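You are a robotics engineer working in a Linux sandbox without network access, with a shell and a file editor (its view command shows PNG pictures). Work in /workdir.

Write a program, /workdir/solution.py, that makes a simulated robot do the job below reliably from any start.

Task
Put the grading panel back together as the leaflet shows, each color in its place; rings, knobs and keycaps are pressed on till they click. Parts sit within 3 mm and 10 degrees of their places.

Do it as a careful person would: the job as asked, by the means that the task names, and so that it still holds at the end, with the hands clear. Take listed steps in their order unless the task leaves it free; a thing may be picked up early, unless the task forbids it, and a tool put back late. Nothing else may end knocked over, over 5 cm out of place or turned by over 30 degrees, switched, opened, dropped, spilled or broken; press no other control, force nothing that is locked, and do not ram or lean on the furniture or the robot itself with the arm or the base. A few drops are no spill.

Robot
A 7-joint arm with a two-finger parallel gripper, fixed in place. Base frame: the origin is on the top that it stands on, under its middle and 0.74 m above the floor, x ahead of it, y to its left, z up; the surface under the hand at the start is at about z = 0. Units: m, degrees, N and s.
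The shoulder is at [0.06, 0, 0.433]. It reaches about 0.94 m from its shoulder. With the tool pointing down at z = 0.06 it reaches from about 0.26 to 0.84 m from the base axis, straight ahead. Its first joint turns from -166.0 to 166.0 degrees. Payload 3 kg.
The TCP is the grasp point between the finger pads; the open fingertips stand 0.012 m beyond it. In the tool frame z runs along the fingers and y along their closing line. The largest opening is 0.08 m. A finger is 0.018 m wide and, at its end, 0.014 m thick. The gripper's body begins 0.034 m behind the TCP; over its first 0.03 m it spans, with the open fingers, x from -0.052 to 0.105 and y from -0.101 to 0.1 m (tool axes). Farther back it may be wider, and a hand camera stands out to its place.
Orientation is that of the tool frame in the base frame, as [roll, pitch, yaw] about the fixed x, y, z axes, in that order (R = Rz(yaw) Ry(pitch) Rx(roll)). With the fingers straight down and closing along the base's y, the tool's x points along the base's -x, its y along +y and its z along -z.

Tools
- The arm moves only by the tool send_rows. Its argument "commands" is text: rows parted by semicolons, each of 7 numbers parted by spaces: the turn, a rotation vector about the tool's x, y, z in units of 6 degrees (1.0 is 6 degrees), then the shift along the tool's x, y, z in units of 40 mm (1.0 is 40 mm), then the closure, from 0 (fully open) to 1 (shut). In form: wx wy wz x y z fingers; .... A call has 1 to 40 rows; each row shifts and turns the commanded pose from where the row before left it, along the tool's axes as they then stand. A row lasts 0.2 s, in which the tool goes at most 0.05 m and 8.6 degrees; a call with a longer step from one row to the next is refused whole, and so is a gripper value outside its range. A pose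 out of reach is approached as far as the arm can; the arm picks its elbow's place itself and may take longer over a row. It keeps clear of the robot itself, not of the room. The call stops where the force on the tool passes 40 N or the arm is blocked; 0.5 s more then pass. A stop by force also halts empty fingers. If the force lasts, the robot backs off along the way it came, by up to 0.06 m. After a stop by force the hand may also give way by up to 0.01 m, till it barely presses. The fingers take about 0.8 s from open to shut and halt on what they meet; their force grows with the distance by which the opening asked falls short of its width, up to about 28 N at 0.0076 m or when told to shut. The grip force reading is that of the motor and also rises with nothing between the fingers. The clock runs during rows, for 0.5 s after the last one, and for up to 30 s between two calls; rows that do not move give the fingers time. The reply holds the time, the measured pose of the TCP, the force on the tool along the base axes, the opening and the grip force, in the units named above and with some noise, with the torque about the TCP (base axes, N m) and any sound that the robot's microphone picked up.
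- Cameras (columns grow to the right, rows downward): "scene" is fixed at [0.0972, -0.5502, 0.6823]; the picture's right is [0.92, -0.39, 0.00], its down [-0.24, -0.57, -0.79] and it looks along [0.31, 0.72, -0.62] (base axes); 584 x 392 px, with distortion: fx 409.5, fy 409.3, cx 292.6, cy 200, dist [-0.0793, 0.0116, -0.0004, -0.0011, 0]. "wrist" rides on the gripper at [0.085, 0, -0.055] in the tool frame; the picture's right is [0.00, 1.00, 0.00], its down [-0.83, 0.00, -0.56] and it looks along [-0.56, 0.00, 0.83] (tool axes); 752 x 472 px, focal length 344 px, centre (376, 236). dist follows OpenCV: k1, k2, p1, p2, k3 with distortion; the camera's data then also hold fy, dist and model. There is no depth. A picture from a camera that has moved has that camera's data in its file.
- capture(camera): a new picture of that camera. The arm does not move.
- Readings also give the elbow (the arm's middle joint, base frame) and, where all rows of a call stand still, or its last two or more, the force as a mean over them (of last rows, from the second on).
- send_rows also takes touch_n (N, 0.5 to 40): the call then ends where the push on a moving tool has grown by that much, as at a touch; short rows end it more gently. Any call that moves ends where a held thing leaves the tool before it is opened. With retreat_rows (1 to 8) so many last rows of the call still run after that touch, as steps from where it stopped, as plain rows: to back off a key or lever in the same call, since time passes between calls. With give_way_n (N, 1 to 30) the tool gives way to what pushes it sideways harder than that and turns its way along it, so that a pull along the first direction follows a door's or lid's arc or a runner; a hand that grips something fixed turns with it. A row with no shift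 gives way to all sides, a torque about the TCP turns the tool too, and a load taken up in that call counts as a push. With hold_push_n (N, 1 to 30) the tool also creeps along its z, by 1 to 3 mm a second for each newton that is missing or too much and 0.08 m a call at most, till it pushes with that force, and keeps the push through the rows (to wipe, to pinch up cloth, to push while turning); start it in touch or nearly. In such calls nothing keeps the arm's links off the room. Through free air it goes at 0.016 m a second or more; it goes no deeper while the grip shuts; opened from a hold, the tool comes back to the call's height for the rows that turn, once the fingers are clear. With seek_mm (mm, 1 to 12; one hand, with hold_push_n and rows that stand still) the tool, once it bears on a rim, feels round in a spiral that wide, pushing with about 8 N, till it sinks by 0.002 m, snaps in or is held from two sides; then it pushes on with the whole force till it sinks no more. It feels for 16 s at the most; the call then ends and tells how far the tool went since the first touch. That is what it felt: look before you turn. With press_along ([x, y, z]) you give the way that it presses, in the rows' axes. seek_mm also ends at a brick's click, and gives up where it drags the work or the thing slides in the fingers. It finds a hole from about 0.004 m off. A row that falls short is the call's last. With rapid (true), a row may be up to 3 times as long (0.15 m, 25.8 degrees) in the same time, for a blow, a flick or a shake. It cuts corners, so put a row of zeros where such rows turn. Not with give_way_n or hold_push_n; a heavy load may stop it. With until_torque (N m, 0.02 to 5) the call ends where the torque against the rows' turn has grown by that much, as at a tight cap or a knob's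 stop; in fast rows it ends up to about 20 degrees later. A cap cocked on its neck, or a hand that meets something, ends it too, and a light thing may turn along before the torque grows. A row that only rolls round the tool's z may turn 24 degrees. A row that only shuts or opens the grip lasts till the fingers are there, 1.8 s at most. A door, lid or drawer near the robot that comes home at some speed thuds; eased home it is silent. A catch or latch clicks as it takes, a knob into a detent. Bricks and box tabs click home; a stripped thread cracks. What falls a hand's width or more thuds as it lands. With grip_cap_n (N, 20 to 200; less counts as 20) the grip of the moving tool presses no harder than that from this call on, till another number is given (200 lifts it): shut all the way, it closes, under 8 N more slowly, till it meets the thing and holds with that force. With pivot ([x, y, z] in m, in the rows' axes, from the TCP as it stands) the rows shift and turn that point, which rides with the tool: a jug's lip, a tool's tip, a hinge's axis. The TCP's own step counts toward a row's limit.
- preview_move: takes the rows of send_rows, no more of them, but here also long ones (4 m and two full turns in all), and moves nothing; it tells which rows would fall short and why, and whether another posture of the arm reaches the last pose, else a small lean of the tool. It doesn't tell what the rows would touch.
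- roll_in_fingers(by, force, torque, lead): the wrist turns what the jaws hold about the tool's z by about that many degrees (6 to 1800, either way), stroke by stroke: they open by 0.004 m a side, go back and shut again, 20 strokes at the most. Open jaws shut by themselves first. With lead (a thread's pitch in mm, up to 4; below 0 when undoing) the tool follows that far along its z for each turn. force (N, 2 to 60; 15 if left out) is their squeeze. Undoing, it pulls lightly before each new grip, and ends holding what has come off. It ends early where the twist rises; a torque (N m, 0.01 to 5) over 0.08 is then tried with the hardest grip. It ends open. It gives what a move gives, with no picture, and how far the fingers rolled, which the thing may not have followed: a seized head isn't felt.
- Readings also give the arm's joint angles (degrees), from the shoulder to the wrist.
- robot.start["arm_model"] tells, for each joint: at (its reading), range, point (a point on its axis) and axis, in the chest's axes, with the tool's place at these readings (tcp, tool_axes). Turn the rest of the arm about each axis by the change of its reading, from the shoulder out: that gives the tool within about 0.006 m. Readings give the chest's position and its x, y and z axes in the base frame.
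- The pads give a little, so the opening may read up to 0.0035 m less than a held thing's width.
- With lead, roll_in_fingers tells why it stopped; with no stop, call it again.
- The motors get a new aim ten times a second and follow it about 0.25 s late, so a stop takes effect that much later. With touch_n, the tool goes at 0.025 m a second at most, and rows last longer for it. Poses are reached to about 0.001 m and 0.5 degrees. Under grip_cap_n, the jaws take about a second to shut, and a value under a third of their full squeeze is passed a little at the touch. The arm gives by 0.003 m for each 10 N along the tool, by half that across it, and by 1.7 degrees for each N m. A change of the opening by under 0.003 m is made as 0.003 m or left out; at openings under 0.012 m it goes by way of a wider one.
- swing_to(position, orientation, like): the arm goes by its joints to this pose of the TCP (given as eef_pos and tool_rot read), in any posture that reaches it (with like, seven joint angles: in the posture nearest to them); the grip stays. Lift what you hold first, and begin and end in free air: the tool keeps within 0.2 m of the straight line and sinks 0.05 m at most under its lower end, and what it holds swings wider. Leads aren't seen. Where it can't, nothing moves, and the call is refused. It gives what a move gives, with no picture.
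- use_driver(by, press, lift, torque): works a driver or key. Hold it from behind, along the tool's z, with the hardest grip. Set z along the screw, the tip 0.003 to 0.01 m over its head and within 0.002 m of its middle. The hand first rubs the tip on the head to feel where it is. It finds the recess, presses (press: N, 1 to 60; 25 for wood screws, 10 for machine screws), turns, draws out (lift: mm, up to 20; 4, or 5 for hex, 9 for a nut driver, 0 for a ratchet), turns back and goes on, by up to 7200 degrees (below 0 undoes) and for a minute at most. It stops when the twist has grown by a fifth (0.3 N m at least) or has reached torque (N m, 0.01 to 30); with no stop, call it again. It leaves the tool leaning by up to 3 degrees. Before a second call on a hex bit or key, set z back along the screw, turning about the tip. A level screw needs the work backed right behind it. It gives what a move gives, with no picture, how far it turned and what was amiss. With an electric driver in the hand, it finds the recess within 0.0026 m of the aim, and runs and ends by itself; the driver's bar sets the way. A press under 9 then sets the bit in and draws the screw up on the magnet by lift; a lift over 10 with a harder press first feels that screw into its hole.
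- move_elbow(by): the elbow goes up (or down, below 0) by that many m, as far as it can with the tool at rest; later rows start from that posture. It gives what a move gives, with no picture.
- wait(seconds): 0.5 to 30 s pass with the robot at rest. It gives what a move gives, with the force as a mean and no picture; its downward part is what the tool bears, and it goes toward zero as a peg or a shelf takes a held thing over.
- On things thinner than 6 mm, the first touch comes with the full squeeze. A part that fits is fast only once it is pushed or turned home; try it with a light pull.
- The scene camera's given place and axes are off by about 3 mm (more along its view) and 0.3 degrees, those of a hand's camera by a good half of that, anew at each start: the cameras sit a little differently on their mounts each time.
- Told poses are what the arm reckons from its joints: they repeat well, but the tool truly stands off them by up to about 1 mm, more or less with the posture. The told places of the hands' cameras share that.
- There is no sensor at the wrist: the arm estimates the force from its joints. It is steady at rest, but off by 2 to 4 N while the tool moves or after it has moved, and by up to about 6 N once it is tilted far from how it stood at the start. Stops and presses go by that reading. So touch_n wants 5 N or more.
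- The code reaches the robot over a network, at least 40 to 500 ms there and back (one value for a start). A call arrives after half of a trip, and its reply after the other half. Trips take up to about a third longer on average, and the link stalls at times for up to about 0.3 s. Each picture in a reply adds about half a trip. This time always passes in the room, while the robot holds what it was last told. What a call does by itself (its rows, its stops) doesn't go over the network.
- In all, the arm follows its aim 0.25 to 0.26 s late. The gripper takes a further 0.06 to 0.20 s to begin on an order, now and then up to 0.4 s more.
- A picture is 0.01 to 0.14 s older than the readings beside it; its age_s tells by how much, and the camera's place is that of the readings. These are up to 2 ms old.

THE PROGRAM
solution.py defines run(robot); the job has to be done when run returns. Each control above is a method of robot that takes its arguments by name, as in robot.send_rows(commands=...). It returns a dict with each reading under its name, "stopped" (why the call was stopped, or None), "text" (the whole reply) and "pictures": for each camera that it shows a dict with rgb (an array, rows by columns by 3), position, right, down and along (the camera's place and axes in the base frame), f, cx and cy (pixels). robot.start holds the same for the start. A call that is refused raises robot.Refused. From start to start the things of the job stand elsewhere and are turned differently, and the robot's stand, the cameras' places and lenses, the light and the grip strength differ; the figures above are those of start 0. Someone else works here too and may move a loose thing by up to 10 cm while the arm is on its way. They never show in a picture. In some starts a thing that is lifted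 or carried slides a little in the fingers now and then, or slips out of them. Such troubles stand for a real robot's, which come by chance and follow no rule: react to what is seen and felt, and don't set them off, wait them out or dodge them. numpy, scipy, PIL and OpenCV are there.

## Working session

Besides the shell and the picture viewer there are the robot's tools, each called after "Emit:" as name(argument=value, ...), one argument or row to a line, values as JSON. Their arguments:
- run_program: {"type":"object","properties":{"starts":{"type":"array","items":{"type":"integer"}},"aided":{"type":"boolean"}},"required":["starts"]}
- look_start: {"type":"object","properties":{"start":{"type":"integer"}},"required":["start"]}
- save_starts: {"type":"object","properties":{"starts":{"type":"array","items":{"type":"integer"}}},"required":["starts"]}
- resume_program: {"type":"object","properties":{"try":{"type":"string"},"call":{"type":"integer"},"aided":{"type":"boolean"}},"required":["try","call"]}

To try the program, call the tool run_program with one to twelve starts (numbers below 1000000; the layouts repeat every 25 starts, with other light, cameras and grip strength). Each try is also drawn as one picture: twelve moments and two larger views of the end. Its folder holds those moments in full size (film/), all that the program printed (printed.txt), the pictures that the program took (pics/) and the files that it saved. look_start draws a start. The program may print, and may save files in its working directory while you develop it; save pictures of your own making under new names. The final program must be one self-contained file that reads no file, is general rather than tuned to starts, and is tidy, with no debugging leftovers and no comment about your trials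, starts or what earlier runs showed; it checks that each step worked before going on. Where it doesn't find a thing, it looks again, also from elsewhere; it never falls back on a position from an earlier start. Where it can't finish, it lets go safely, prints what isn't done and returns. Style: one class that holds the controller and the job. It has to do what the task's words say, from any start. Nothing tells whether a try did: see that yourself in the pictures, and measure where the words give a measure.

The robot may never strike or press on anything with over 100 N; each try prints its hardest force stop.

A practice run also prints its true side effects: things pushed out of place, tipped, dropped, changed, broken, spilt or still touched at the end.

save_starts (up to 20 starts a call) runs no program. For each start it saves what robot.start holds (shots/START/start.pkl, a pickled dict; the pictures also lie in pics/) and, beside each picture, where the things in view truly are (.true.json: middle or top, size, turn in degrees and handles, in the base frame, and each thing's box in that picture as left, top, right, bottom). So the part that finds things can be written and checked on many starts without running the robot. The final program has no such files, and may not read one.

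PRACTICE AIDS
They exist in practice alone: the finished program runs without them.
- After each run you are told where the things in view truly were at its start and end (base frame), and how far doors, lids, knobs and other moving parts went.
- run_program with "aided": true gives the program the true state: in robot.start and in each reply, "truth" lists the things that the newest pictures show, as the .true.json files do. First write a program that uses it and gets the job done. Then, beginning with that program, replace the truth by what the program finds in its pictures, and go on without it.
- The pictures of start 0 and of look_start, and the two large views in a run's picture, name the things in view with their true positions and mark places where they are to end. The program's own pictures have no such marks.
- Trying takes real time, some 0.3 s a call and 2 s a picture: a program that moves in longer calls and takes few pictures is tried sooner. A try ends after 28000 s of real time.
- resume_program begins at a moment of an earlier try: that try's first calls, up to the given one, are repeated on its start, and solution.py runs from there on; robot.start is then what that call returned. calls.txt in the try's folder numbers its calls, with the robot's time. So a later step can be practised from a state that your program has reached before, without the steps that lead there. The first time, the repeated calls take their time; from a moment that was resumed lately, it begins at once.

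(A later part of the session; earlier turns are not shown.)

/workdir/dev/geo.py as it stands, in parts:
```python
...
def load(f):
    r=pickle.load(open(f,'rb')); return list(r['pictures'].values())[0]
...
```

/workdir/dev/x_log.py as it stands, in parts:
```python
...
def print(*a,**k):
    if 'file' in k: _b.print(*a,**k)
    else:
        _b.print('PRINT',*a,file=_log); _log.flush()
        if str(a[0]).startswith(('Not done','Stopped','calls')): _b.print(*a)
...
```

```bash
cd /workdir; cat > dev/ends.py <<'E'
import cv2,glob,sys,os,numpy as np
A=[]
for d in sorted(glob.glob('/workdir/runs/%s_*'%sys.argv[1])):
    im=cv2.imread(d+'/film.png')[600:,640:].copy()
    m=(im[...,0]>230)&(im[...,2]>230)&(im[...,1]<40); ys,xs=np.nonzero(m)
    cx,cy=(int(np.clip(np.median(xs),160,480)),int(np.clip((ys.min()+ys.max())/2,120,280))) if len(xs) else (320,200)
    im=cv2.resize(im[cy-120:cy+120,cx-160:cx+160],(480,360),interpolation=cv2.INTER_CUBIC)
    cv2.putText(im,d.split('start')[-1],(3,350),0,.7,(0,0,255),2); A.append(im)
A+=[0*A[0]]*(-len(A)%4)
cv2.imwrite('/workdir/dev/a.jpg',np.vstack([np.hstack(A[i:i+4]) for i in range(0,len(A),4)]))
E
python3 dev/ends.py 020; sed -n 78,112p runs/020_start303/calls.txt | tr '\n' ';'; ls runs/020_start303/pics | grep wrist.png | tr '\n' ' '
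```

```text
78 114.5 s send_rows;79 114.6 s capture;80 115.8 s send_rows;81 116.8 s send_rows;82 120.0 s send_rows;83 121.6 s send_rows;84 122.8 s send_rows;85 123.1 s capture;86 123.9 s preview_move;87 124.6 s preview_move;88 127.4 s send_rows;89 127.5 s capture;90 131.3 s send_rows;91 131.4 s capture;92 132.5 s send_rows;93 134.3 s send_rows;94 135.7 s send_rows;95 136.5 s preview_move;96 139.9 s send_rows;97 140.1 s capture;98 141.2 s send_rows;99 142.3 s send_rows;100 144.7 s send_rows;101 147.3 s send_rows;102 150.3 s send_rows;103 151.9 s send_rows;104 153.1 s send_rows;105 153.8 s preview_move;106 154.5 s preview_move;107 157.9 s send_rows;108 158.1 s capture;109 161.8 s send_rows;110 162.0 s capture;111 163.1 s send_rows;112 164.8 s send_rows;000_wrist.png 005_wrist.png 008_wrist.png 012_wrist.png 015_wrist.png 021_wrist.png 023_wrist.png 026_wrist.png 028_wrist.png 030_wrist.png 033_wrist.png 038_wrist.png 041_wrist.png 046_wrist.png 048_wrist.png 056_wrist.png 063_wrist.png 068_wrist.png 070_wrist.png 076_wrist.png 083_wrist.png 088_wrist.png 090_wrist.png 097_wrist.png 105_wrist.png 109_wrist.png 112_wrist.png 119_wrist.png 131_wrist.png 134_wrist.png 141_wrist.png 151_wrist.png 153_wrist.png 160_wrist.png 162_wrist.png 164_wrist.png 167_wrist.png 171_wrist.png 173_wrist.png 180_wrist.png 191_wrist.png 194_wrist.png 199_wrist.png 210_wrist.png 212_wrist.png 218_wrist.png 228_wrist.png 230_wrist.png 235_wrist.png 245_wrist.png 248_wrist.png 253_wrist.png 265_wrist.png 267_wrist.png 273_wrist.png 284_wrist.png 292_wrist.png 303_wrist.png 305_wrist.png 311_wrist.png 323_wrist.png 325_wrist.png 331_wrist.png 341_wrist.png 343_wrist.png 348_wrist.png 360_wrist.png 362_wrist.png 369_wrist.png 380_wrist.png 382_wrist.png 387_wrist.png 397_wrist.png 399_wrist.png 404_wrist.png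 415_wrist.png 417_wrist.png 422_wrist.png 432_wrist.png 440_wrist.png 448_wrist.png 450_wrist.png 455_wrist.png 
```

View /workdir/dev/a.jpg

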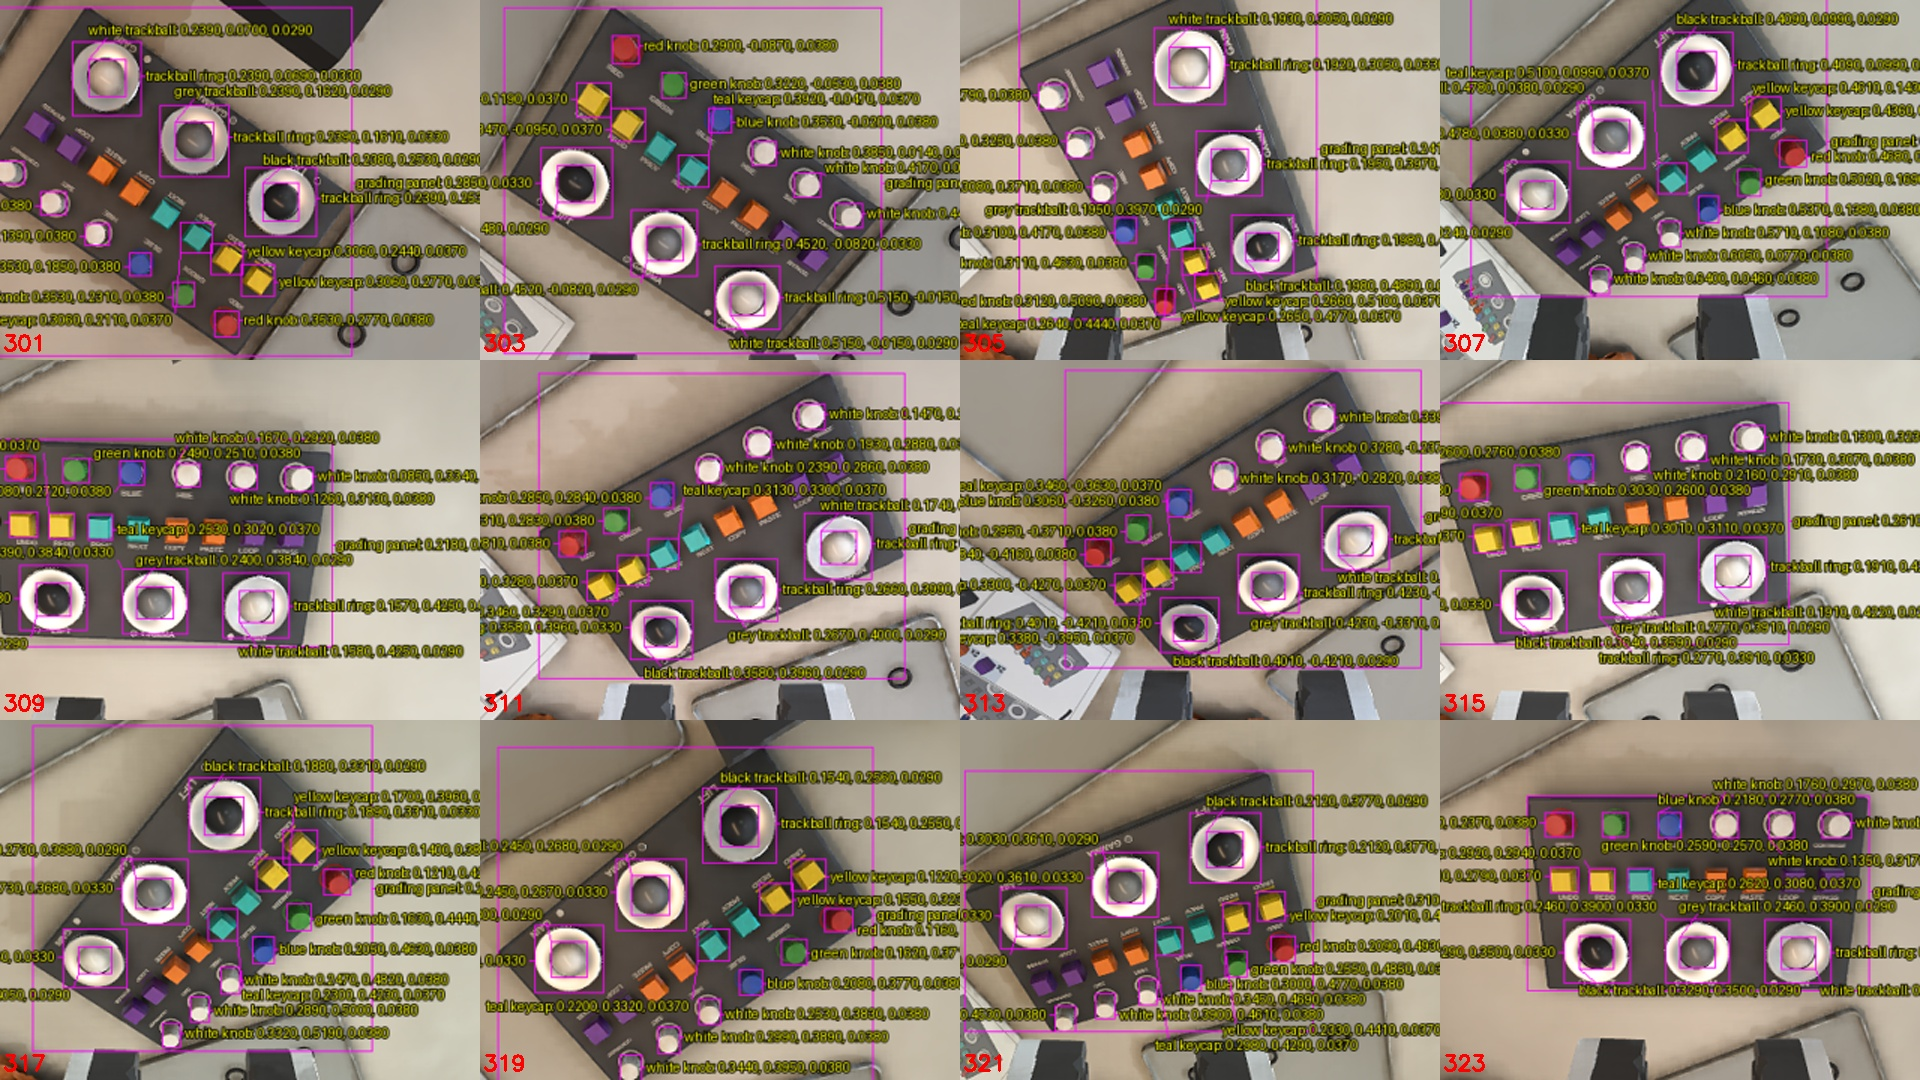

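```bash
cd /workdir; cat > dev/pp.py <<'E'
import cv2,glob,sys,os,json,numpy as np
def pics(run): return sorted(glob.glob('/workdir/runs/%s/pics/*_wrist.png'%run),key=lambda f:int(os.path.basename(f).split('_')[0]))
def calls(run):
    C=[l.split() for l in open('/workdir/runs/%s/calls.txt'%run)]
    return C
if __name__=='__main__':
    run=sys.argv[1]; C=calls(run); caps=[int(c[0]) for c in C if c[3]=='capture']; P=pics(run)[1:]
    if len(sys.argv)==2:
        print(' '.join('%d:z%d'%(c,1e3*json.load(open(f[:-4]+'.json'))['position'][2]) for c,f in zip(caps,P)))
    else:
        A=[]
        for c in sys.argv[2:]:
            r=run
            if ':' in c: r,c=c.split(':'); r=run[:9]+r
            caps=[int(k[0]) for k in calls(r) if k[3]=='capture']
            im=cv2.resize(cv2.imread(pics(r)[1+caps.index(int(c))]),None,fx=.7,fy=.7,interpolation=cv2.INTER_AREA); cv2.putText(im,r[9:]+':'+c,(3,16),0,.55,(0,255,255),2); A.append(im)
        A+=[0*A[0]]*(-len(A)%3)
        cv2.imwrite('/workdir/dev/a.jpg',np.vstack([np.hstack(A[i:i+3]) for i in range(0,len(A),3)]))
E
for s in 303 311 319 321; do echo $s; python3 dev/pp.py 020_start$s; done; sed -n 105,150p runs/020_start303/calls.txt | tr '\n' ';'
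```

```text
303
4:z260 7:z261 10:z260 13:z259 17:z425 19:z425 21:z393 23:z393 25:z425 27:z425 31:z425 33:z393 37:z143 39:z83 45:z147 51:z161 55:z143 57:z82 62:z147 67:z159 71:z142 73:z82 79:z146 85:z160 89:z136 91:z76 97:z153 108:z136 110:z75 116:z153 125:z135 127:z75 133:z393 135:z384 137:z393 139:z393 143:z135 145:z74 151:z153 161:z153 163:z93 168:z174 178:z152 180:z93 185:z173 194:z135 196:z74 201:z156 210:z135 212:z75 217:z156 228:z161 230:z104 236:z182 246:z165 253:z189 263:z133 265:z73 271:z154 282:z157 284:z101 290:z181 299:z133 301:z73 306:z154 317:z114 319:z56 326:z136 336:z134 338:z74 343:z154 352:z132 354:z73 359:z154 369:z133 371:z73 376:z154 386:z163 393:z164 401:z132 403:z73 408:z154
311
4:z260 7:z260 10:z260 13:z260 17:z393 19:z393 21:z425 23:z425 25:z425 27:z393 29:z385 31:z384 35:z143 37:z84 42:z146 47:z161 51:z143 53:z83 58:z146 64:z159 68:z143 70:z83 76:z146 81:z159 85:z135 87:z76 93:z153 103:z136 105:z76 111:z153 120:z136 122:z75 127:z153 137:z136 139:z75 145:z154 156:z153 158:z94 165:z172 176:z151 178:z93 184:z172 193:z135 195:z76 200:z155 211:z159 213:z103 220:z180 231:z165 233:z122 240:z161 248:z132 254:z384 258:z132 260:z71 266:z157 276:z133 278:z74 284:z153 294:z157 296:z102 302:z179 312:z133 314:z74 319:z153 328:z163 330:z121 337:z159 345:z133 347:z73 352:z153 363:z149 365:z91 371:z170 380:z164 387:z184 397:z132 399:z72 404:z153 415:z163 417:z111 424:z184
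319
3:z393 5:z392 7:z425 11:z261 14:z261 17:z261 20:z261 23:z425 25:z425 27:z393 29:z393 31:z425 33:z425 36:z393 40:z160 42:z102 47:z163 52:z177 56:z143 58:z83 63:z145 68:z160 72:z143 74:z83 79:z145 84:z160 89:z153 91:z94 97:z170 107:z134 109:z74 115:z154 124:z136 126:z76 131:z152 141:z135 143:z75 148:z156 158:z153 160:z94 166:z173 176:z135 178:z75 184:z156 194:z136 196:z76 201:z154 212:z161 214:z105 221:z180 231:z165 233:z121 239:z164 247:z134 249:z74 254:z155 263:z133 265:z73 271:z153 285:z426 290:z162 292:z122 299:z160 307:z131 309:z72 314:z153 323:z133 325:z73 330:z154 340:z158 342:z102 349:z179 358:z135 360:z73 366:z154 376:z157 378:z100 384:z180 395:z150 397:z91 403:z170 414:z162 421:z185
321
3:z393 5:z425 9:z261 12:z260 15:z261 18:z261 21:z393 23:z393 25:z384 27:z393 29:z425 31:z425 35:z141 37:z82 43:z145 48:z159 52:z142 54:z82 59:z146 64:z159 68:z142 70:z82 75:z146 81:z160 86:z153 88:z94 95:z171 105:z151 107:z93 113:z169 124:z152 126:z94 133:z170 144:z135 146:z75 152:z156 162:z152 164:z93 170:z172 180:z135 182:z75 187:z155 197:z134 199:z74 204:z155 214:z152 216:z93 222:z172 233:z102 235:z45 241:z426 244:z425 246:z425 251:z161 253:z104 260:z182 270:z133 272:z73 277:z153 287:z163 294:z186 304:z133 306:z73 311:z153 321:z132 323:z73 328:z154 338:z133 340:z73 345:z154 355:z158 357:z101 363:z179 373:z132 375:z73 380:z153 390:z149 392:z90 398:z171
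105 153.8 s preview_move;106 154.5 s preview_move;107 157.9 s send_rows;108 158.1 s capture;109 161.8 s send_rows;110 162.0 s capture;111 163.1 s send_rows;112 164.8 s send_rows;113 166.3 s send_rows;114 167.2 s preview_move;115 170.6 s send_rows;116 170.7 s capture;117 171.9 s send_rows;118 174.2 s send_rows;119 176.8 s send_rows;120 178.7 s send_rows;121 179.9 s send_rows;122 180.7 s preview_move;123 181.3 s preview_move;124 184.0 s send_rows;125 184.2 s capture;126 188.0 s send_rows;127 188.1 s capture;128 189.2 s send_rows;129 191.0 s send_rows;130 192.6 s send_rows;131 194.8 s send_rows;132 195.9 s swing_to;133 196.1 s capture;134 197.7 s swing_to;135 197.8 s capture;136 199.7 s swing_to;137 199.8 s capture;138 202.0 s swing_to;139 202.1 s capture;140 203.4 s preview_move;141 204.1 s preview_move;142 207.8 s send_rows;143 207.9 s capture;144 211.7 s send_rows;145 211.9 s capture;146 213.0 s send_rows;147 214.7 s send_rows;148 216.2 s send_rows;149 216.9 s preview_move;150 219.6 s send_rows;
```

```bash
cd /workdir; python3 dev/pp.py 020_start303 125 127 133 143 311:248 311:254 321:233 321:235 321:251 319:285 319:290 319:292
```

```text
(no output)
```

View /workdir/dev/a.jpg

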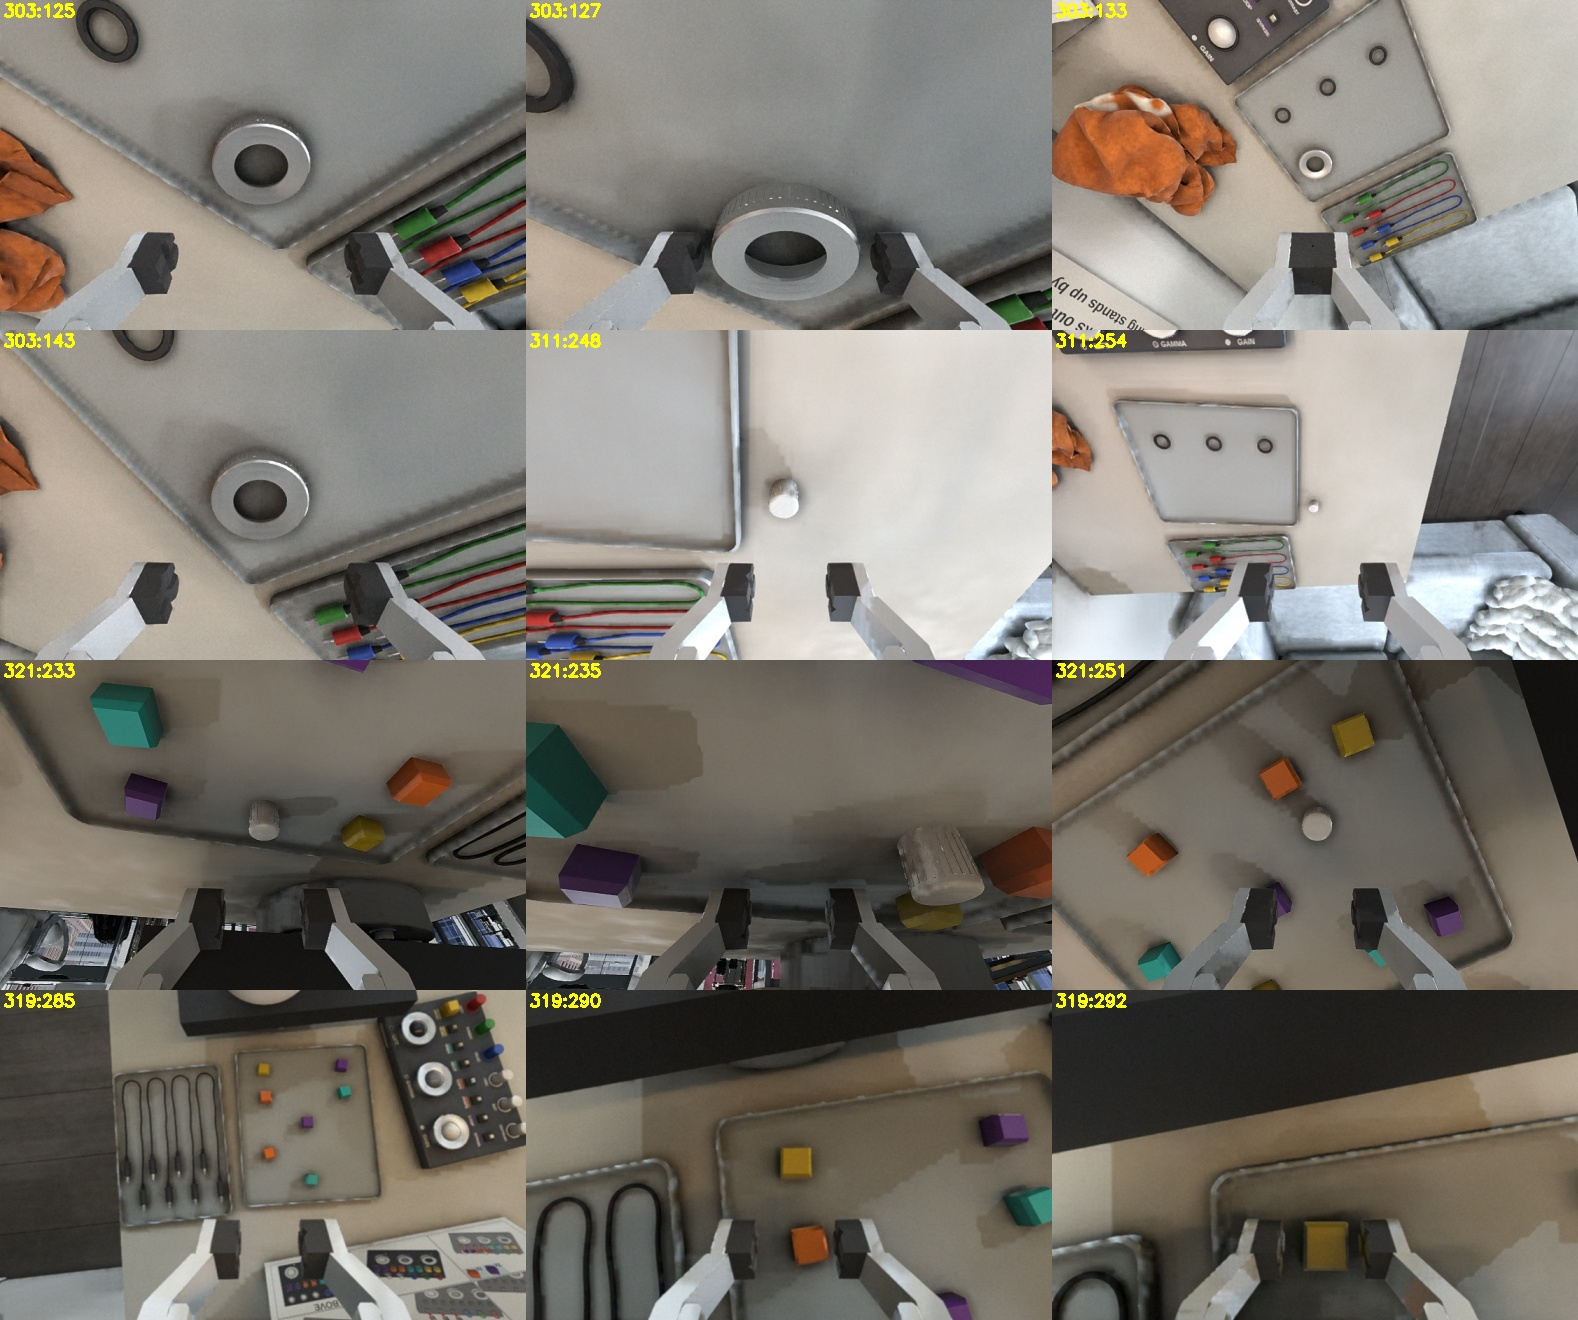

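Emit:
run_program(
  starts=[424,445,400,402,404,406,408,410,412,414,418,422],
  aided=false,
)

```text
start 424: the program ran to its end; ended at 584 s after 437 calls; force stops 0; side effects: none; picture: runs/021_start424/film.png
truly, at the start (base frame, m): grading panel middle [0.44, -0.228, 0.019], turned -84.0 degrees; black trackball middle [0.662, -0.302, 0.022], turned 1.0 degrees; grey trackball middle [0.663, -0.387, 0.022], turned 1.0 degrees; white trackball middle [0.661, -0.217, 0.022], turned 1.0 degrees; trackball ring middle [0.762, -0.023, 0.007], turned 59.0 degrees; trackball ring middle [0.762, -0.301, 0.011], turned 1.0 degrees; trackball ring middle [0.763, -0.386, 0.011], turned 1.0 degrees; red knob middle [0.256, -0.287, 0.014], turned 3.0 degrees; green knob middle [0.116, -0.295, 0.014], turned 3.0 degrees; blue knob middle [0.189, -0.341, 0.014], turned 3.0 degrees; white knob middle [0.181, -0.191, 0.014], turned 3.0 degrees; white knob middle [0.183, -0.241, 0.014], turned 3.0 degrees; white knob middle [0.262, -0.386, 0.014], turned 3.0 degrees; yellow keycap middle [0.111, -0.195, 0.012], turned 174.0 degrees; yellow keycap middle [0.259, -0.337, 0.012], turned -177.0 degrees; teal keycap middle [0.253, -0.237, 0.012], turned -168.0 degrees
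truly, at the end (base frame, m): grading panel middle [0.439, -0.228, 0.019], turned -84.0 degrees; black trackball middle [0.384, -0.141, 0.029], turned 1.0 degrees; grey trackball middle [0.393, -0.232, 0.029], turned -4.0 degrees; white trackball middle [0.404, -0.324, 0.029], turned -30.0 degrees; trackball ring middle [0.404, -0.324, 0.033], turned -30.0 degrees; trackball ring middle [0.384, -0.141, 0.033], turned 15.0 degrees; trackball ring middle [0.394, -0.232, 0.033], turned -142.0 degrees; red knob middle [0.495, -0.106, 0.038], turned 49.0 degrees; green knob middle [0.499, -0.152, 0.038], turned 31.0 degrees; blue knob middle [0.504, -0.197, 0.038], turned 33.0 degrees; white knob middle [0.519, -0.335, 0.038], turned 65.0 degrees; white knob middle [0.514, -0.289, 0.038], turned 18.0 degrees; white knob middle [0.509, -0.243, 0.038], turned 18.0 degrees; yellow keycap middle [0.451, -0.143, 0.037], turned 6.0 degrees; yellow keycap middle [0.448, -0.11, 0.037], turned -173.0 degrees; teal keycap middle [0.458, -0.209, 0.037], turned -174.0 degrees
silver ring: the part is not between the fingers

start 445: the program ran to its end; ended at 559 s after 409 calls; force stops 0; side effects: none; picture: runs/021_start445/film.png
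truly, at the start (base frame, m): grading panel middle [0.218, 0.321, 0.019], turned -165.0 degrees; black trackball middle [0.308, 0.536, 0.022], turned 90.0 degrees; grey trackball middle [0.393, 0.535, 0.022], turned 90.0 degrees; white trackball middle [0.223, 0.536, 0.022], turned 90.0 degrees; trackball ring middle [0.019, 0.614, 0.007], turned -51.0 degrees; trackball ring middle [0.309, 0.636, 0.011], turned 90.0 degrees; trackball ring middle [0.394, 0.635, 0.011], turned 90.0 degrees; red knob middle [0.288, 0.123, 0.014], turned 90.0 degrees; green knob middle [0.289, -0.017, 0.014], turned 90.0 degrees; blue knob middle [0.338, 0.054, 0.014], turned 90.0 degrees; white knob middle [0.188, 0.053, 0.014], turned 90.0 degrees; white knob middle [0.238, 0.053, 0.014], turned 90.0 degrees; white knob middle [0.388, 0.124, 0.014], turned 90.0 degrees; yellow keycap middle [0.189, -0.017, 0.012], turned -99.0 degrees; yellow keycap middle [0.338, 0.124, 0.012], turned -90.0 degrees; teal keycap middle [0.238, 0.123, 0.012], turned -81.0 degrees
truly, at the end (base frame, m): grading panel middle [0.217, 0.32, 0.019], turned -165.0 degrees; black trackball middle [0.295, 0.387, 0.029], turned 88.0 degrees; grey trackball middle [0.206, 0.365, 0.029], turned 104.0 degrees; white trackball middle [0.117, 0.341, 0.029], turned 103.0 degrees; trackball ring middle [0.117, 0.341, 0.033], turned -61.0 degrees; trackball ring middle [0.206, 0.364, 0.033], turned 120.0 degrees; trackball ring middle [0.295, 0.388, 0.033], turned 89.0 degrees; red knob middle [0.346, 0.283, 0.038], turned 106.0 degrees; green knob middle [0.301, 0.272, 0.038], turned 136.0 degrees; blue knob middle [0.257, 0.26, 0.038], turned 135.0 degrees; white knob middle [0.213, 0.248, 0.038], turned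 75.0 degrees; white knob middle [0.168, 0.236, 0.038], turned 75.0 degrees; white knob middle [0.124, 0.225, 0.038], turned 45.0 degrees; yellow keycap middle [0.335, 0.329, 0.037], turned -166.0 degrees; yellow keycap middle [0.303, 0.32, 0.037], turned -75.0 degrees; teal keycap middle [0.271, 0.312, 0.037], turned -75.0 degrees

start 400: the program ran to its end; ended at 588 s after 416 calls; force stops 0; side effects: none; picture: runs/021_start400/film.png
truly, at the start (base frame, m): grading panel middle [0.342, 0.256, 0.019], turned 98.0 degrees; black trackball middle [0.295, 0.49, 0.022], turned 90.0 degrees; grey trackball middle [0.38, 0.49, 0.022], turned 90.0 degrees; white trackball middle [0.21, 0.49, 0.022], turned 90.0 degrees; trackball ring middle [0.217, 0.632, 0.011], turned -107.0 degrees; trackball ring middle [0.295, 0.59, 0.011], turned 90.0 degrees; trackball ring middle [0.38, 0.59, 0.011], turned 90.0 degrees; red knob middle [0.284, 0.019, 0.014], turned 90.0 degrees; green knob middle [0.283, -0.121, 0.014], turned 90.0 degrees; blue knob middle [0.334, -0.051, 0.014], turned 90.0 degrees; white knob middle [0.184, -0.05, 0.014], turned 90.0 degrees; white knob middle [0.234, -0.051, 0.014], turned 90.0 degrees; white knob middle [0.384, 0.019, 0.014], turned 90.0 degrees; yellow keycap middle [0.183, -0.12, 0.012], turned -99.0 degrees; yellow keycap middle [0.334, 0.019, 0.012], turned -90.0 degrees; teal keycap middle [0.234, 0.019, 0.012], turned -81.0 degrees
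truly, at the end (base frame, m): grading panel middle [0.342, 0.256, 0.019], turned 98.0 degrees; black trackball middle [0.401, 0.172, 0.029], turned 59.0 degrees; grey trackball middle [0.388, 0.262, 0.029], turned 75.0 degrees; white trackball middle [0.375, 0.354, 0.029], turned 61.0 degrees; trackball ring middle [0.388, 0.262, 0.033], turned -151.0 degrees; trackball ring middle [0.401, 0.171, 0.033], turned 97.0 degrees; trackball ring middle [0.375, 0.353, 0.033], turned 75.0 degrees; red knob middle [0.291, 0.132, 0.038], turned 120.0 degrees; green knob middle [0.285, 0.178, 0.038], turned 164.0 degrees; blue knob middle [0.278, 0.223, 0.038], turned 169.0 degrees; white knob middle [0.259, 0.36, 0.038], turned -141.0 degrees; white knob middle [0.265, 0.315, 0.038], turned 165.0 degrees; white knob middle [0.272, 0.269, 0.038], turned 150.0 degrees; yellow keycap middle [0.333, 0.171, 0.037], turned -172.0 degrees; yellow keycap middle [0.338, 0.139, 0.037], turned 8.0 degrees; teal keycap middle [0.324, 0.237, 0.037], turned 8.0 degrees

start 402: the program ran to its end; ended at 606 s after 417 calls; force stops 0; side effects: none; picture: runs/021_start402/film.png
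truly, at the start (base frame, m): grading panel middle [0.227, 0.36, 0.019], turned -160.0 degrees; black trackball middle [0.306, 0.576, 0.022], turned 91.0 degrees; grey trackball middle [0.391, 0.577, 0.022], turned 91.0 degrees; white trackball middle [0.221, 0.575, 0.022], turned 91.0 degrees; trackball ring middle [0.081, 0.599, 0.007], turned -3.0 degrees; trackball ring middle [0.305, 0.676, 0.011], turned 91.0 degrees; trackball ring middle [0.39, 0.677, 0.011], turned 91.0 degrees; red knob middle [0.283, 0.123, 0.014], turned 91.0 degrees; green knob middle [0.286, -0.017, 0.014], turned 91.0 degrees; blue knob middle [0.335, 0.054, 0.014], turned 91.0 degrees; white knob middle [0.185, 0.051, 0.014], turned 91.0 degrees; white knob middle [0.235, 0.052, 0.014], turned 91.0 degrees; white knob middle [0.383, 0.124, 0.014], turned 91.0 degrees; yellow keycap middle [0.333, 0.124, 0.012], turned -89.0 degrees; teal keycap middle [0.233, 0.122, 0.012], turned -80.0 degrees; teal keycap middle [0.385, 0.054, 0.012], turned -98.0 degrees
truly, at the end (base frame, m): grading panel middle [0.226, 0.36, 0.019], turned -161.0 degrees; black trackball middle [0.298, 0.434, 0.029], turned 90.0 degrees; grey trackball middle [0.212, 0.404, 0.029], turned 110.0 degrees; white trackball middle [0.125, 0.372, 0.029], turned 84.0 degrees; trackball ring middle [0.124, 0.373, 0.033], turned -18.0 degrees; trackball ring middle [0.211, 0.403, 0.033], turned 120.0 degrees; trackball ring middle [0.298, 0.434, 0.033], turned 91.0 degrees; red knob middle [0.357, 0.334, 0.038], turned 106.0 degrees; green knob middle [0.314, 0.319, 0.038], turned 136.0 degrees; blue knob middle [0.271, 0.304, 0.038], turned 136.0 degrees; white knob middle [0.227, 0.288, 0.038], turned 79.0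 degrees; white knob middle [0.184, 0.273, 0.038], turned 137.0 degrees; white knob middle [0.141, 0.258, 0.038], turned 151.0 degrees; yellow keycap middle [0.342, 0.379, 0.037], turned -160.0 degrees; yellow keycap middle [0.311, 0.368, 0.037], turned -71.0 degrees; teal keycap middle [0.28, 0.357, 0.037], turned -70.0 degrees

start 404: the program ran to its end; ended at 696 s after 388 calls; force stops 0; side effects: none; picture: runs/021_start404/film.png
truly, at the start (base frame, m): grading panel middle [0.443, -0.303, 0.019], turned -73.0 degrees; black trackball middle [0.69, -0.295, 0.022], turned 0.0 degrees; grey trackball middle [0.69, -0.38, 0.022], turned 0.0 degrees; white trackball middle [0.69, -0.21, 0.022], turned 0.0 degrees; trackball ring middle [0.784, -0.081, 0.007], turned 107.0 degrees; trackball ring middle [0.79, -0.295, 0.011], turned 0.0 degrees; trackball ring middle [0.79, -0.38, 0.011], turned 0.0 degrees; red knob middle [0.234, -0.286, 0.014], turned 3.0 degrees; green knob middle [0.094, -0.293, 0.014], turned 3.0 degrees; blue knob middle [0.166, -0.339, 0.014], turned 3.0 degrees; white knob middle [0.159, -0.189, 0.014], turned 3.0 degrees; white knob middle [0.161, -0.239, 0.014], turned 3.0 degrees; white knob middle [0.239, -0.386, 0.014], turned 3.0 degrees; yellow keycap middle [0.089, -0.193, 0.012], turned 174.0 degrees; yellow keycap middle [0.236, -0.336, 0.012], turned -177.0 degrees; teal keycap middle [0.231, -0.236, 0.012], turned -168.0 degrees
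truly, at the end (base frame, m): grading panel middle [0.443, -0.302, 0.019], turned -73.0 degrees; black trackball middle [0.372, -0.228, 0.029], turned 1.0 degrees; grey trackball middle [0.399, -0.316, 0.029], turned -15.0 degrees; white trackball middle [0.426, -0.404, 0.029], turned -30.0 degrees; trackball ring middle [0.373, -0.228, 0.033], turned 76.0 degrees; trackball ring middle [0.399, -0.316, 0.033], turned -164.0 degrees; trackball ring middle [0.426, -0.404, 0.033], turned -165.0 degrees; red knob middle [0.475, -0.173, 0.038], turned 48.0 degrees; green knob middle [0.488, -0.217, 0.038], turned 63.0 degrees; blue knob middle [0.502, -0.261, 0.038], turned 48.0 degrees; white knob middle [0.542, -0.393, 0.038], turned -13.0 degrees; white knob middle [0.528, -0.349, 0.038], turned 33.0 degrees; white knob middle [0.515, -0.305, 0.038], turned 33.0 degrees; yellow keycap middle [0.439, -0.217, 0.037], turned 17.0 degrees; yellow keycap middle [0.43, -0.186, 0.037], turned -163.0 degrees; teal keycap middle [0.459, -0.281, 0.037], turned -164.0 degrees

start 406: the program ran to its end; ended at 626 s after 397 calls; force stops 0; side effects: none; picture: runs/021_start406/film.png
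truly, at the start (base frame, m): grading panel middle [0.244, 0.371, 0.019], turned 176.0 degrees; black trackball middle [0.283, 0.608, 0.022], turned 73.0 degrees; grey trackball middle [0.364, 0.583, 0.022], turned 73.0 degrees; white trackball middle [0.202, 0.632, 0.022], turned 73.0 degrees; trackball ring middle [0.082, 0.682, 0.007], turned -24.0 degrees; trackball ring middle [0.312, 0.703, 0.011], turned 73.0 degrees; trackball ring middle [0.393, 0.679, 0.011], turned 73.0 degrees; red knob middle [0.285, 0.168, 0.014], turned 91.0 degrees; green knob middle [0.289, 0.029, 0.014], turned 91.0 degrees; blue knob middle [0.337, 0.1, 0.014], turned 91.0 degrees; white knob middle [0.187, 0.096, 0.014], turned 91.0 degrees; white knob middle [0.237, 0.097, 0.014], turned 91.0 degrees; white knob middle [0.385, 0.171, 0.014], turned 91.0 degrees; yellow keycap middle [0.189, 0.026, 0.012], turned -98.0 degrees; yellow keycap middle [0.335, 0.17, 0.012], turned -89.0 degrees; teal keycap middle [0.235, 0.167, 0.012], turned -80.0 degrees
truly, at the end (base frame, m): grading panel middle [0.244, 0.37, 0.019], turned 176.0 degrees; black trackball middle [0.339, 0.41, 0.029], turned 59.0 degrees; grey trackball middle [0.247, 0.416, 0.029], turned 72.0 degrees; white trackball middle [0.156, 0.422, 0.029], turned 70.0 degrees; trackball ring middle [0.155, 0.422, 0.033], turned -37.0 degrees; trackball ring middle [0.247, 0.416, 0.033], turned 28.0 degrees; trackball ring middle [0.339, 0.41, 0.033], turned 82.0 degrees; red knob middle [0.354, 0.295, 0.038], turned 107.0 degrees; green knob middle [0.308, 0.298, 0.038], turned 136.0 degrees; blue knob middle [0.263, 0.301, 0.038], turned 137.0 degrees; white knob middle [0.217, 0.304, 0.038], turned 121.0 degrees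; white knob middle [0.171, 0.307, 0.038], turned 109.0 degrees; white knob middle [0.125, 0.31, 0.038], turned -73.0 degrees; yellow keycap middle [0.358, 0.341, 0.037], turned 176.0 degrees; yellow keycap middle [0.325, 0.344, 0.037], turned -94.0 degrees; teal keycap middle [0.292, 0.346, 0.037], turned 86.0 degrees

start 408: the program ran to its end; ended at 712 s after 446 calls; force stops 0; side effects: none; picture: runs/021_start408/film.png
truly, at the start (base frame, m): grading panel middle [0.227, 0.386, 0.019], turned 171.0 degrees; black trackball middle [0.293, 0.597, 0.022], turned 92.0 degrees; grey trackball middle [0.378, 0.6, 0.022], turned 92.0 degrees; white trackball middle [0.208, 0.595, 0.022], turned 92.0 degrees; trackball ring middle [0.187, 0.703, 0.011], turned 92.0 degrees; trackball ring middle [0.29, 0.697, 0.011], turned 92.0 degrees; trackball ring middle [0.375, 0.7, 0.011], turned 92.0 degrees; red knob middle [0.284, 0.135, 0.014], turned 93.0 degrees; green knob middle [0.291, -0.005, 0.014], turned 93.0 degrees; blue knob middle [0.337, 0.067, 0.014], turned 93.0 degrees; white knob middle [0.188, 0.06, 0.014], turned 93.0 degrees; white knob middle [0.238, 0.062, 0.014], turned 93.0 degrees; white knob middle [0.384, 0.14, 0.014], turned 93.0 degrees; yellow keycap middle [0.191, -0.01, 0.012], turned -96.0 degrees; yellow keycap middle [0.334, 0.137, 0.012], turned -87.0 degrees; teal keycap middle [0.234, 0.132, 0.012], turned -78.0 degrees
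truly, at the end (base frame, m): grading panel middle [0.227, 0.384, 0.019], turned 171.0 degrees; black trackball middle [0.325, 0.416, 0.029], turned 87.0 degrees; grey trackball middle [0.234, 0.43, 0.029], turned 101.0 degrees; white trackball middle [0.142, 0.443, 0.029], turned 92.0 degrees; trackball ring middle [0.143, 0.443, 0.033], turned 151.0 degrees; trackball ring middle [0.234, 0.429, 0.033], turned 75.0 degrees; trackball ring middle [0.325, 0.416, 0.033], turned -172.0 degrees; red knob middle [0.33, 0.299, 0.038], turned 93.0 degrees; green knob middle [0.285, 0.306, 0.038], turned 139.0 degrees; blue knob middle [0.239, 0.313, 0.038], turned 138.0 degrees; white knob middle [0.194, 0.32, 0.038], turned 49.0 degrees; white knob middle [0.148, 0.327, 0.038], turned 123.0 degrees; white knob middle [0.103, 0.334, 0.038], turned 153.0 degrees; yellow keycap middle [0.338, 0.346, 0.037], turned 171.0 degrees; yellow keycap middle [0.305, 0.351, 0.037], turned -98.0 degrees; teal keycap middle [0.272, 0.356, 0.037], turned 81.0 degrees
silver ring: the part slipped out of the fingers
silver ring: the part slipped out of the fingers

start 410: the program ran to its end; ended at 632 s after 388 calls; force stops 0; side effects: none; picture: runs/021_start410/film.png
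truly, at the start (base frame, m): grading panel middle [0.401, -0.276, 0.019], turned 179.0 degrees; black trackball middle [0.639, -0.294, 0.022], turned -2.0 degrees; grey trackball middle [0.636, -0.378, 0.022], turned -2.0 degrees; white trackball middle [0.642, -0.209, 0.022], turned -2.0 degrees; trackball ring middle [0.665, -0.048, 0.007], turned -6.0 degrees; trackball ring middle [0.739, -0.297, 0.011], turned -2.0 degrees; trackball ring middle [0.736, -0.382, 0.011], turned -2.0 degrees; red knob middle [0.175, -0.295, 0.014], turned 0.0 degrees; green knob middle [0.035, -0.295, 0.014], turned 0.0 degrees; blue knob middle [0.105, -0.345, 0.014], turned 0.0 degrees; white knob middle [0.105, -0.195, 0.014], turned 0.0 degrees; white knob middle [0.105, -0.245, 0.014], turned 0.0 degrees; white knob middle [0.175, -0.395, 0.014], turned 0.0 degrees; yellow keycap middle [0.035, -0.195, 0.012], turned 171.0 degrees; yellow keycap middle [0.175, -0.345, 0.012], turned 180.0 degrees; teal keycap middle [0.175, -0.245, 0.012], turned -171.0 degrees
truly, at the end (base frame, m): grading panel middle [0.401, -0.276, 0.019], turned 179.0 degrees; black trackball middle [0.494, -0.231, 0.029], turned -2.0 degrees; grey trackball middle [0.401, -0.231, 0.029], turned -2.0 degrees; white trackball middle [0.309, -0.229, 0.029], turned -32.0 degrees; trackball ring middle [0.309, -0.229, 0.033], turned -56.0 degrees; trackball ring middle [0.401, -0.23, 0.033], turned 14.0 degrees; trackball ring middle [0.493, -0.232, 0.033], turned -124.0 degrees; red knob middle [0.515, -0.346, 0.038], turned 44.0 degrees; green knob middle [0.469, -0.345, 0.038], turned 45.0 degrees; blue knob middle [0.423, -0.345, 0.038], turned 30.0 degrees; white knob middle [0.377, -0.344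, 0.038], turned 0.0 degrees; white knob middle [0.331, -0.343, 0.038], turned 29.0 degrees; white knob middle [0.285, -0.343, 0.038], turned 15.0 degrees; yellow keycap middle [0.516, -0.299, 0.037], turned -91.0 degrees; yellow keycap middle [0.483, -0.298, 0.037], turned -90.0 degrees; teal keycap middle [0.45, -0.298, 0.037], turned -91.0 degrees

start 412: the program ran to its end; ended at 575 s after 422 calls; force stops 0; side effects: none; picture: runs/021_start412/film.png
truly, at the start (base frame, m): grading panel middle [0.356, -0.011, 0.019], turned 149.0 degrees; black trackball middle [0.551, 0.121, 0.022], turned 45.0 degrees; grey trackball middle [0.611, 0.062, 0.022], turned 45.0 degrees; white trackball middle [0.49, 0.181, 0.022], turned 45.0 degrees; trackball ring middle [0.469, 0.325, 0.007], turned 48.0 degrees; trackball ring middle [0.621, 0.193, 0.011], turned 45.0 degrees; trackball ring middle [0.682, 0.133, 0.011], turned 45.0 degrees; red knob middle [0.242, -0.183, 0.014], turned 41.0 degrees; green knob middle [0.137, -0.275, 0.014], turned 41.0 degrees; blue knob middle [0.222, -0.267, 0.014], turned 41.0 degrees; white knob middle [0.123, -0.154, 0.014], turned 41.0 degrees; white knob middle [0.156, -0.192, 0.014], turned 41.0 degrees; white knob middle [0.308, -0.258, 0.014], turned 41.0 degrees; yellow keycap middle [0.071, -0.2, 0.012], turned -148.0 degrees; yellow keycap middle [0.275, -0.221, 0.012], turned -139.0 degrees; teal keycap middle [0.209, -0.145, 0.012], turned -130.0 degrees
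truly, at the end (base frame, m): grading panel middle [0.356, -0.01, 0.019], turned 148.0 degrees; black trackball middle [0.458, -0.019, 0.029], turned 30.0 degrees; grey trackball middle [0.38, 0.029, 0.029], turned 45.0 degrees; white trackball middle [0.302, 0.077, 0.029], turned 30.0 degrees; trackball ring middle [0.302, 0.077, 0.033], turned 18.0 degrees; trackball ring middle [0.38, 0.029, 0.033], turned 45.0 degrees; trackball ring middle [0.458, -0.019, 0.033], turned 30.0 degrees; red knob middle [0.418, -0.128, 0.038], turned 85.0 degrees; green knob middle [0.379, -0.104, 0.038], turned 101.0 degrees; blue knob middle [0.34, -0.08, 0.038], turned 85.0 degrees; white knob middle [0.3, -0.056, 0.038], turned 101.0 degrees; white knob middle [0.261, -0.032, 0.038], turned 55.0 degrees; white knob middle [0.222, -0.008, 0.038], turned 115.0 degrees; yellow keycap middle [0.443, -0.089, 0.037], turned -122.0 degrees; yellow keycap middle [0.415, -0.071, 0.037], turned -122.0 degrees; teal keycap middle [0.359, -0.037, 0.037], turned -122.0 degrees
teal keycap: the part is not between the fingers

start 414: the program ran to its end; ended at 630 s after 391 calls; force stops 0; side effects: none; picture: runs/021_start414/film.png
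truly, at the start (base frame, m): grading panel middle [0.294, 0.406, 0.019], turned 159.0 degrees; black trackball middle [0.295, 0.64, 0.022], turned 90.0 degrees; grey trackball middle [0.38, 0.64, 0.022], turned 90.0 degrees; white trackball middle [0.21, 0.64, 0.022], turned 90.0 degrees; trackball ring middle [0.097, 0.694, 0.007], turned -20.0 degrees; trackball ring middle [0.295, 0.74, 0.011], turned 90.0 degrees; trackball ring middle [0.38, 0.74, 0.011], turned 90.0 degrees; red knob middle [0.292, 0.194, 0.014], turned 88.0 degrees; green knob middle [0.286, 0.054, 0.014], turned 88.0 degrees; blue knob middle [0.339, 0.122, 0.014], turned 88.0 degrees; white knob middle [0.189, 0.128, 0.014], turned 88.0 degrees; white knob middle [0.239, 0.126, 0.014], turned 88.0 degrees; white knob middle [0.392, 0.19, 0.014], turned 88.0 degrees; yellow keycap middle [0.342, 0.192, 0.012], turned -92.0 degrees; teal keycap middle [0.242, 0.196, 0.012], turned -83.0 degrees; teal keycap middle [0.389, 0.12, 0.012], turned -101.0 degrees
truly, at the end (base frame, m): grading panel middle [0.293, 0.405, 0.019], turned 159.0 degrees; black trackball middle [0.396, 0.414, 0.029], turned 63.0 degrees; grey trackball middle [0.31, 0.448, 0.029], turned 90.0 degrees; white trackball middle [0.224, 0.481, 0.029], turned 87.0 degrees; trackball ring middle [0.224, 0.481, 0.033], turned -31.0 degrees; trackball ring middle [0.31, 0.448, 0.033], turned -30.0 degrees; trackball ring middle [0.396, 0.414, 0.033], turned -111.0 degrees; red knob middle [0.376, 0.3, 0.038], turned 72.0 degrees; green knob middle [0.333, 0.316, 0.038], turned 103.0 degrees; blue knob middle [0.29, 0.333, 0.038], turned 118.0 degrees; white knob middle [0.247, 0.35, 0.038], turned -153.0 degrees;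 white knob middle [0.161, 0.383, 0.038], turned 147.0 degrees; white knob middle [0.204, 0.366, 0.038], turned 133.0 degrees; yellow keycap middle [0.393, 0.343, 0.037], turned 159.0 degrees; yellow keycap middle [0.363, 0.355, 0.037], turned -111.0 degrees; teal keycap middle [0.332, 0.367, 0.037], turned 69.0 degrees

start 418: the program ran to its end; ended at 738 s after 418 calls; force stops 0; side effects: none; picture: runs/021_start418/film.png
truly, at the start (base frame, m): grading panel middle [0.363, -0.003, 0.019], turned -128.0 degrees; black trackball middle [0.555, 0.138, 0.022], turned 45.0 degrees; grey trackball middle [0.615, 0.078, 0.022], turned 45.0 degrees; white trackball middle [0.495, 0.198, 0.022], turned 45.0 degrees; trackball ring middle [0.626, 0.208, 0.011], turned 45.0 degrees; trackball ring middle [0.686, 0.148, 0.011], turned 45.0 degrees; red knob middle [0.227, -0.185, 0.014], turned 44.0 degrees; green knob middle [0.126, -0.282, 0.014], turned 44.0 degrees; blue knob middle [0.211, -0.27, 0.014], turned 44.0 degrees; white knob middle [0.107, -0.161, 0.014], turned 44.0 degrees; white knob middle [0.142, -0.197, 0.014], turned 44.0 degrees; white knob middle [0.296, -0.258, 0.014], turned 44.0 degrees; yellow keycap middle [0.057, -0.21, 0.012], turned -145.0 degrees; yellow keycap middle [0.261, -0.221, 0.012], turned -136.0 degrees; teal keycap middle [0.192, -0.149, 0.012], turned -127.0 degrees; teal keycap middle [0.245, -0.306, 0.012], turned -145.0 degrees
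truly, at the end (base frame, m): grading panel middle [0.362, -0.001, 0.019], turned -128.0 degrees; black trackball middle [0.383, 0.099, 0.029], turned 37.0 degrees; grey trackball middle [0.326, 0.026, 0.029], turned 29.0 degrees; white trackball middle [0.27, -0.045, 0.029], turned 1.0 degrees; trackball ring middle [0.269, -0.046, 0.033], turned 61.0 degrees; trackball ring middle [0.326, 0.027, 0.033], turned 45.0 degrees; trackball ring middle [0.383, 0.099, 0.033], turned 89.0 degrees; red knob middle [0.487, 0.047, 0.038], turned 103.0 degrees; green knob middle [0.458, 0.011, 0.038], turned 133.0 degrees; blue knob middle [0.43, -0.025, 0.038], turned 104.0 degrees; white knob middle [0.402, -0.061, 0.038], turned 133.0 degrees; white knob middle [0.373, -0.098, 0.038], turned 73.0 degrees; white knob middle [0.345, -0.134, 0.038], turned 59.0 degrees; yellow keycap middle [0.45, 0.077, 0.037], turned -39.0 degrees; yellow keycap middle [0.43, 0.051, 0.037], turned -37.0 degrees; teal keycap middle [0.409, 0.025, 0.037], turned -38.0 degrees
silver ring: the part slipped out of the fingers

start 422: the program ran to its end; ended at 634 s after 400 calls; force stops 0; side effects: none; picture: runs/021_start422/film.png
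truly, at the start (base frame, m): grading panel middle [0.279, 0.401, 0.019], turned -88.0 degrees; black trackball middle [0.295, 0.64, 0.022], turned 90.0 degrees; grey trackball middle [0.38, 0.64, 0.022], turned 90.0 degrees; white trackball middle [0.21, 0.64, 0.022], turned 90.0 degrees; trackball ring middle [0.09, 0.678, 0.007], turned 24.0 degrees; trackball ring middle [0.295, 0.74, 0.011], turned 90.0 degrees; trackball ring middle [0.38, 0.74, 0.011], turned 90.0 degrees; red knob middle [0.29, 0.179, 0.014], turned 86.0 degrees; green knob middle [0.282, 0.039, 0.014], turned 86.0 degrees; blue knob middle [0.336, 0.106, 0.014], turned 86.0 degrees; white knob middle [0.186, 0.115, 0.014], turned 86.0 degrees; white knob middle [0.236, 0.112, 0.014], turned 86.0 degrees; white knob middle [0.39, 0.172, 0.014], turned 86.0 degrees; yellow keycap middle [0.182, 0.045, 0.012], turned -103.0 degrees; yellow keycap middle [0.34, 0.176, 0.012], turned -94.0 degrees; teal keycap middle [0.24, 0.182, 0.012], turned -85.0 degrees
truly, at the end (base frame, m): grading panel middle [0.278, 0.4, 0.019], turned -88.0 degrees; black trackball middle [0.229, 0.491, 0.029], turned 83.0 degrees; grey trackball middle [0.232, 0.399, 0.029], turned 85.0 degrees; white trackball middle [0.236, 0.307, 0.029], turned 79.0 degrees; trackball ring middle [0.235, 0.307, 0.033], turned -12.0 degrees; trackball ring middle [0.232, 0.399, 0.033], turned -45.0 degrees; trackball ring middle [0.229, 0.491, 0.033], turned -45.0 degrees; red knob middle [0.342, 0.517, 0.038], turned 101.0 degrees; green knob middle [0.344, 0.471, 0.038], turned 131.0 degrees; blue knob middle [0.345, 0.426, 0.038], turned 130.0 degrees; white knob middle [0.347, 0.38, 0.038], turned 130.0 degrees;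 white knob middle [0.348, 0.334, 0.038], turned 105.0 degrees; white knob middle [0.35, 0.288, 0.038], turned 103.0 degrees; yellow keycap middle [0.295, 0.516, 0.037], turned -88.0 degrees; yellow keycap middle [0.296, 0.483, 0.037], turned 2.0 degrees; teal keycap middle [0.297, 0.45, 0.037], turned -178.0 degrees
```

```bash
cd /workdir; python3 dev/ends.py 021; cp dev/a.jpg dev/b.jpg; for s in 408 418; do python3 dev/pp.py 021_start$s | cut -c1-560; done
```

```text
4:z392 6:z393 10:z262 13:z261 16:z261 19:z261 22:z393 24:z393 26:z425 28:z425 30:z425 32:z393 36:z144 38:z84 44:z146 49:z160 53:z143 55:z83 60:z146 65:z160 69:z143 71:z83 76:z146 82:z159 86:z135 88:z75 93:z153 103:z136 105:z75 113:z392 118:z151 120:z93 126:z384 130:z136 132:z75 137:z153 147:z384 149:z393 151:z393 156:z151 158:z94 164:z170 174:z135 176:z75 181:z156 191:z152 193:z93 199:z173 208:z135 210:z75 215:z155 224:z135 226:z75 231:z155 241:z160 243:z103 249:z180 259:z164 261:z121 267:z164 275:z134 277:z74 282:z156 292:z133 294:z73 299:z154 310:z159 
4:z392 6:z392 10:z261 13:z260 16:z260 19:z260 22:z425 24:z425 27:z425 29:z426 31:z392 33:z392 37:z144 39:z83 45:z148 51:z161 56:z143 58:z82 65:z147 70:z160 74:z168 76:z111 82:z173 88:z186 92:z158 94:z103 100:z182 110:z150 112:z93 117:z170 127:z135 129:z76 137:z392 139:z393 141:z393 145:z135 147:z75 153:z155 162:z134 164:z74 170:z156 179:z135 181:z74 186:z156 196:z152 198:z93 204:z173 213:z135 215:z75 220:z157 230:z160 232:z104 238:z182 248:z164 255:z188 264:z133 266:z73 271:z154 281:z162 288:z186 297:z133 299:z73 305:z155 315:z157 317:z102 324:z181 334:z
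```

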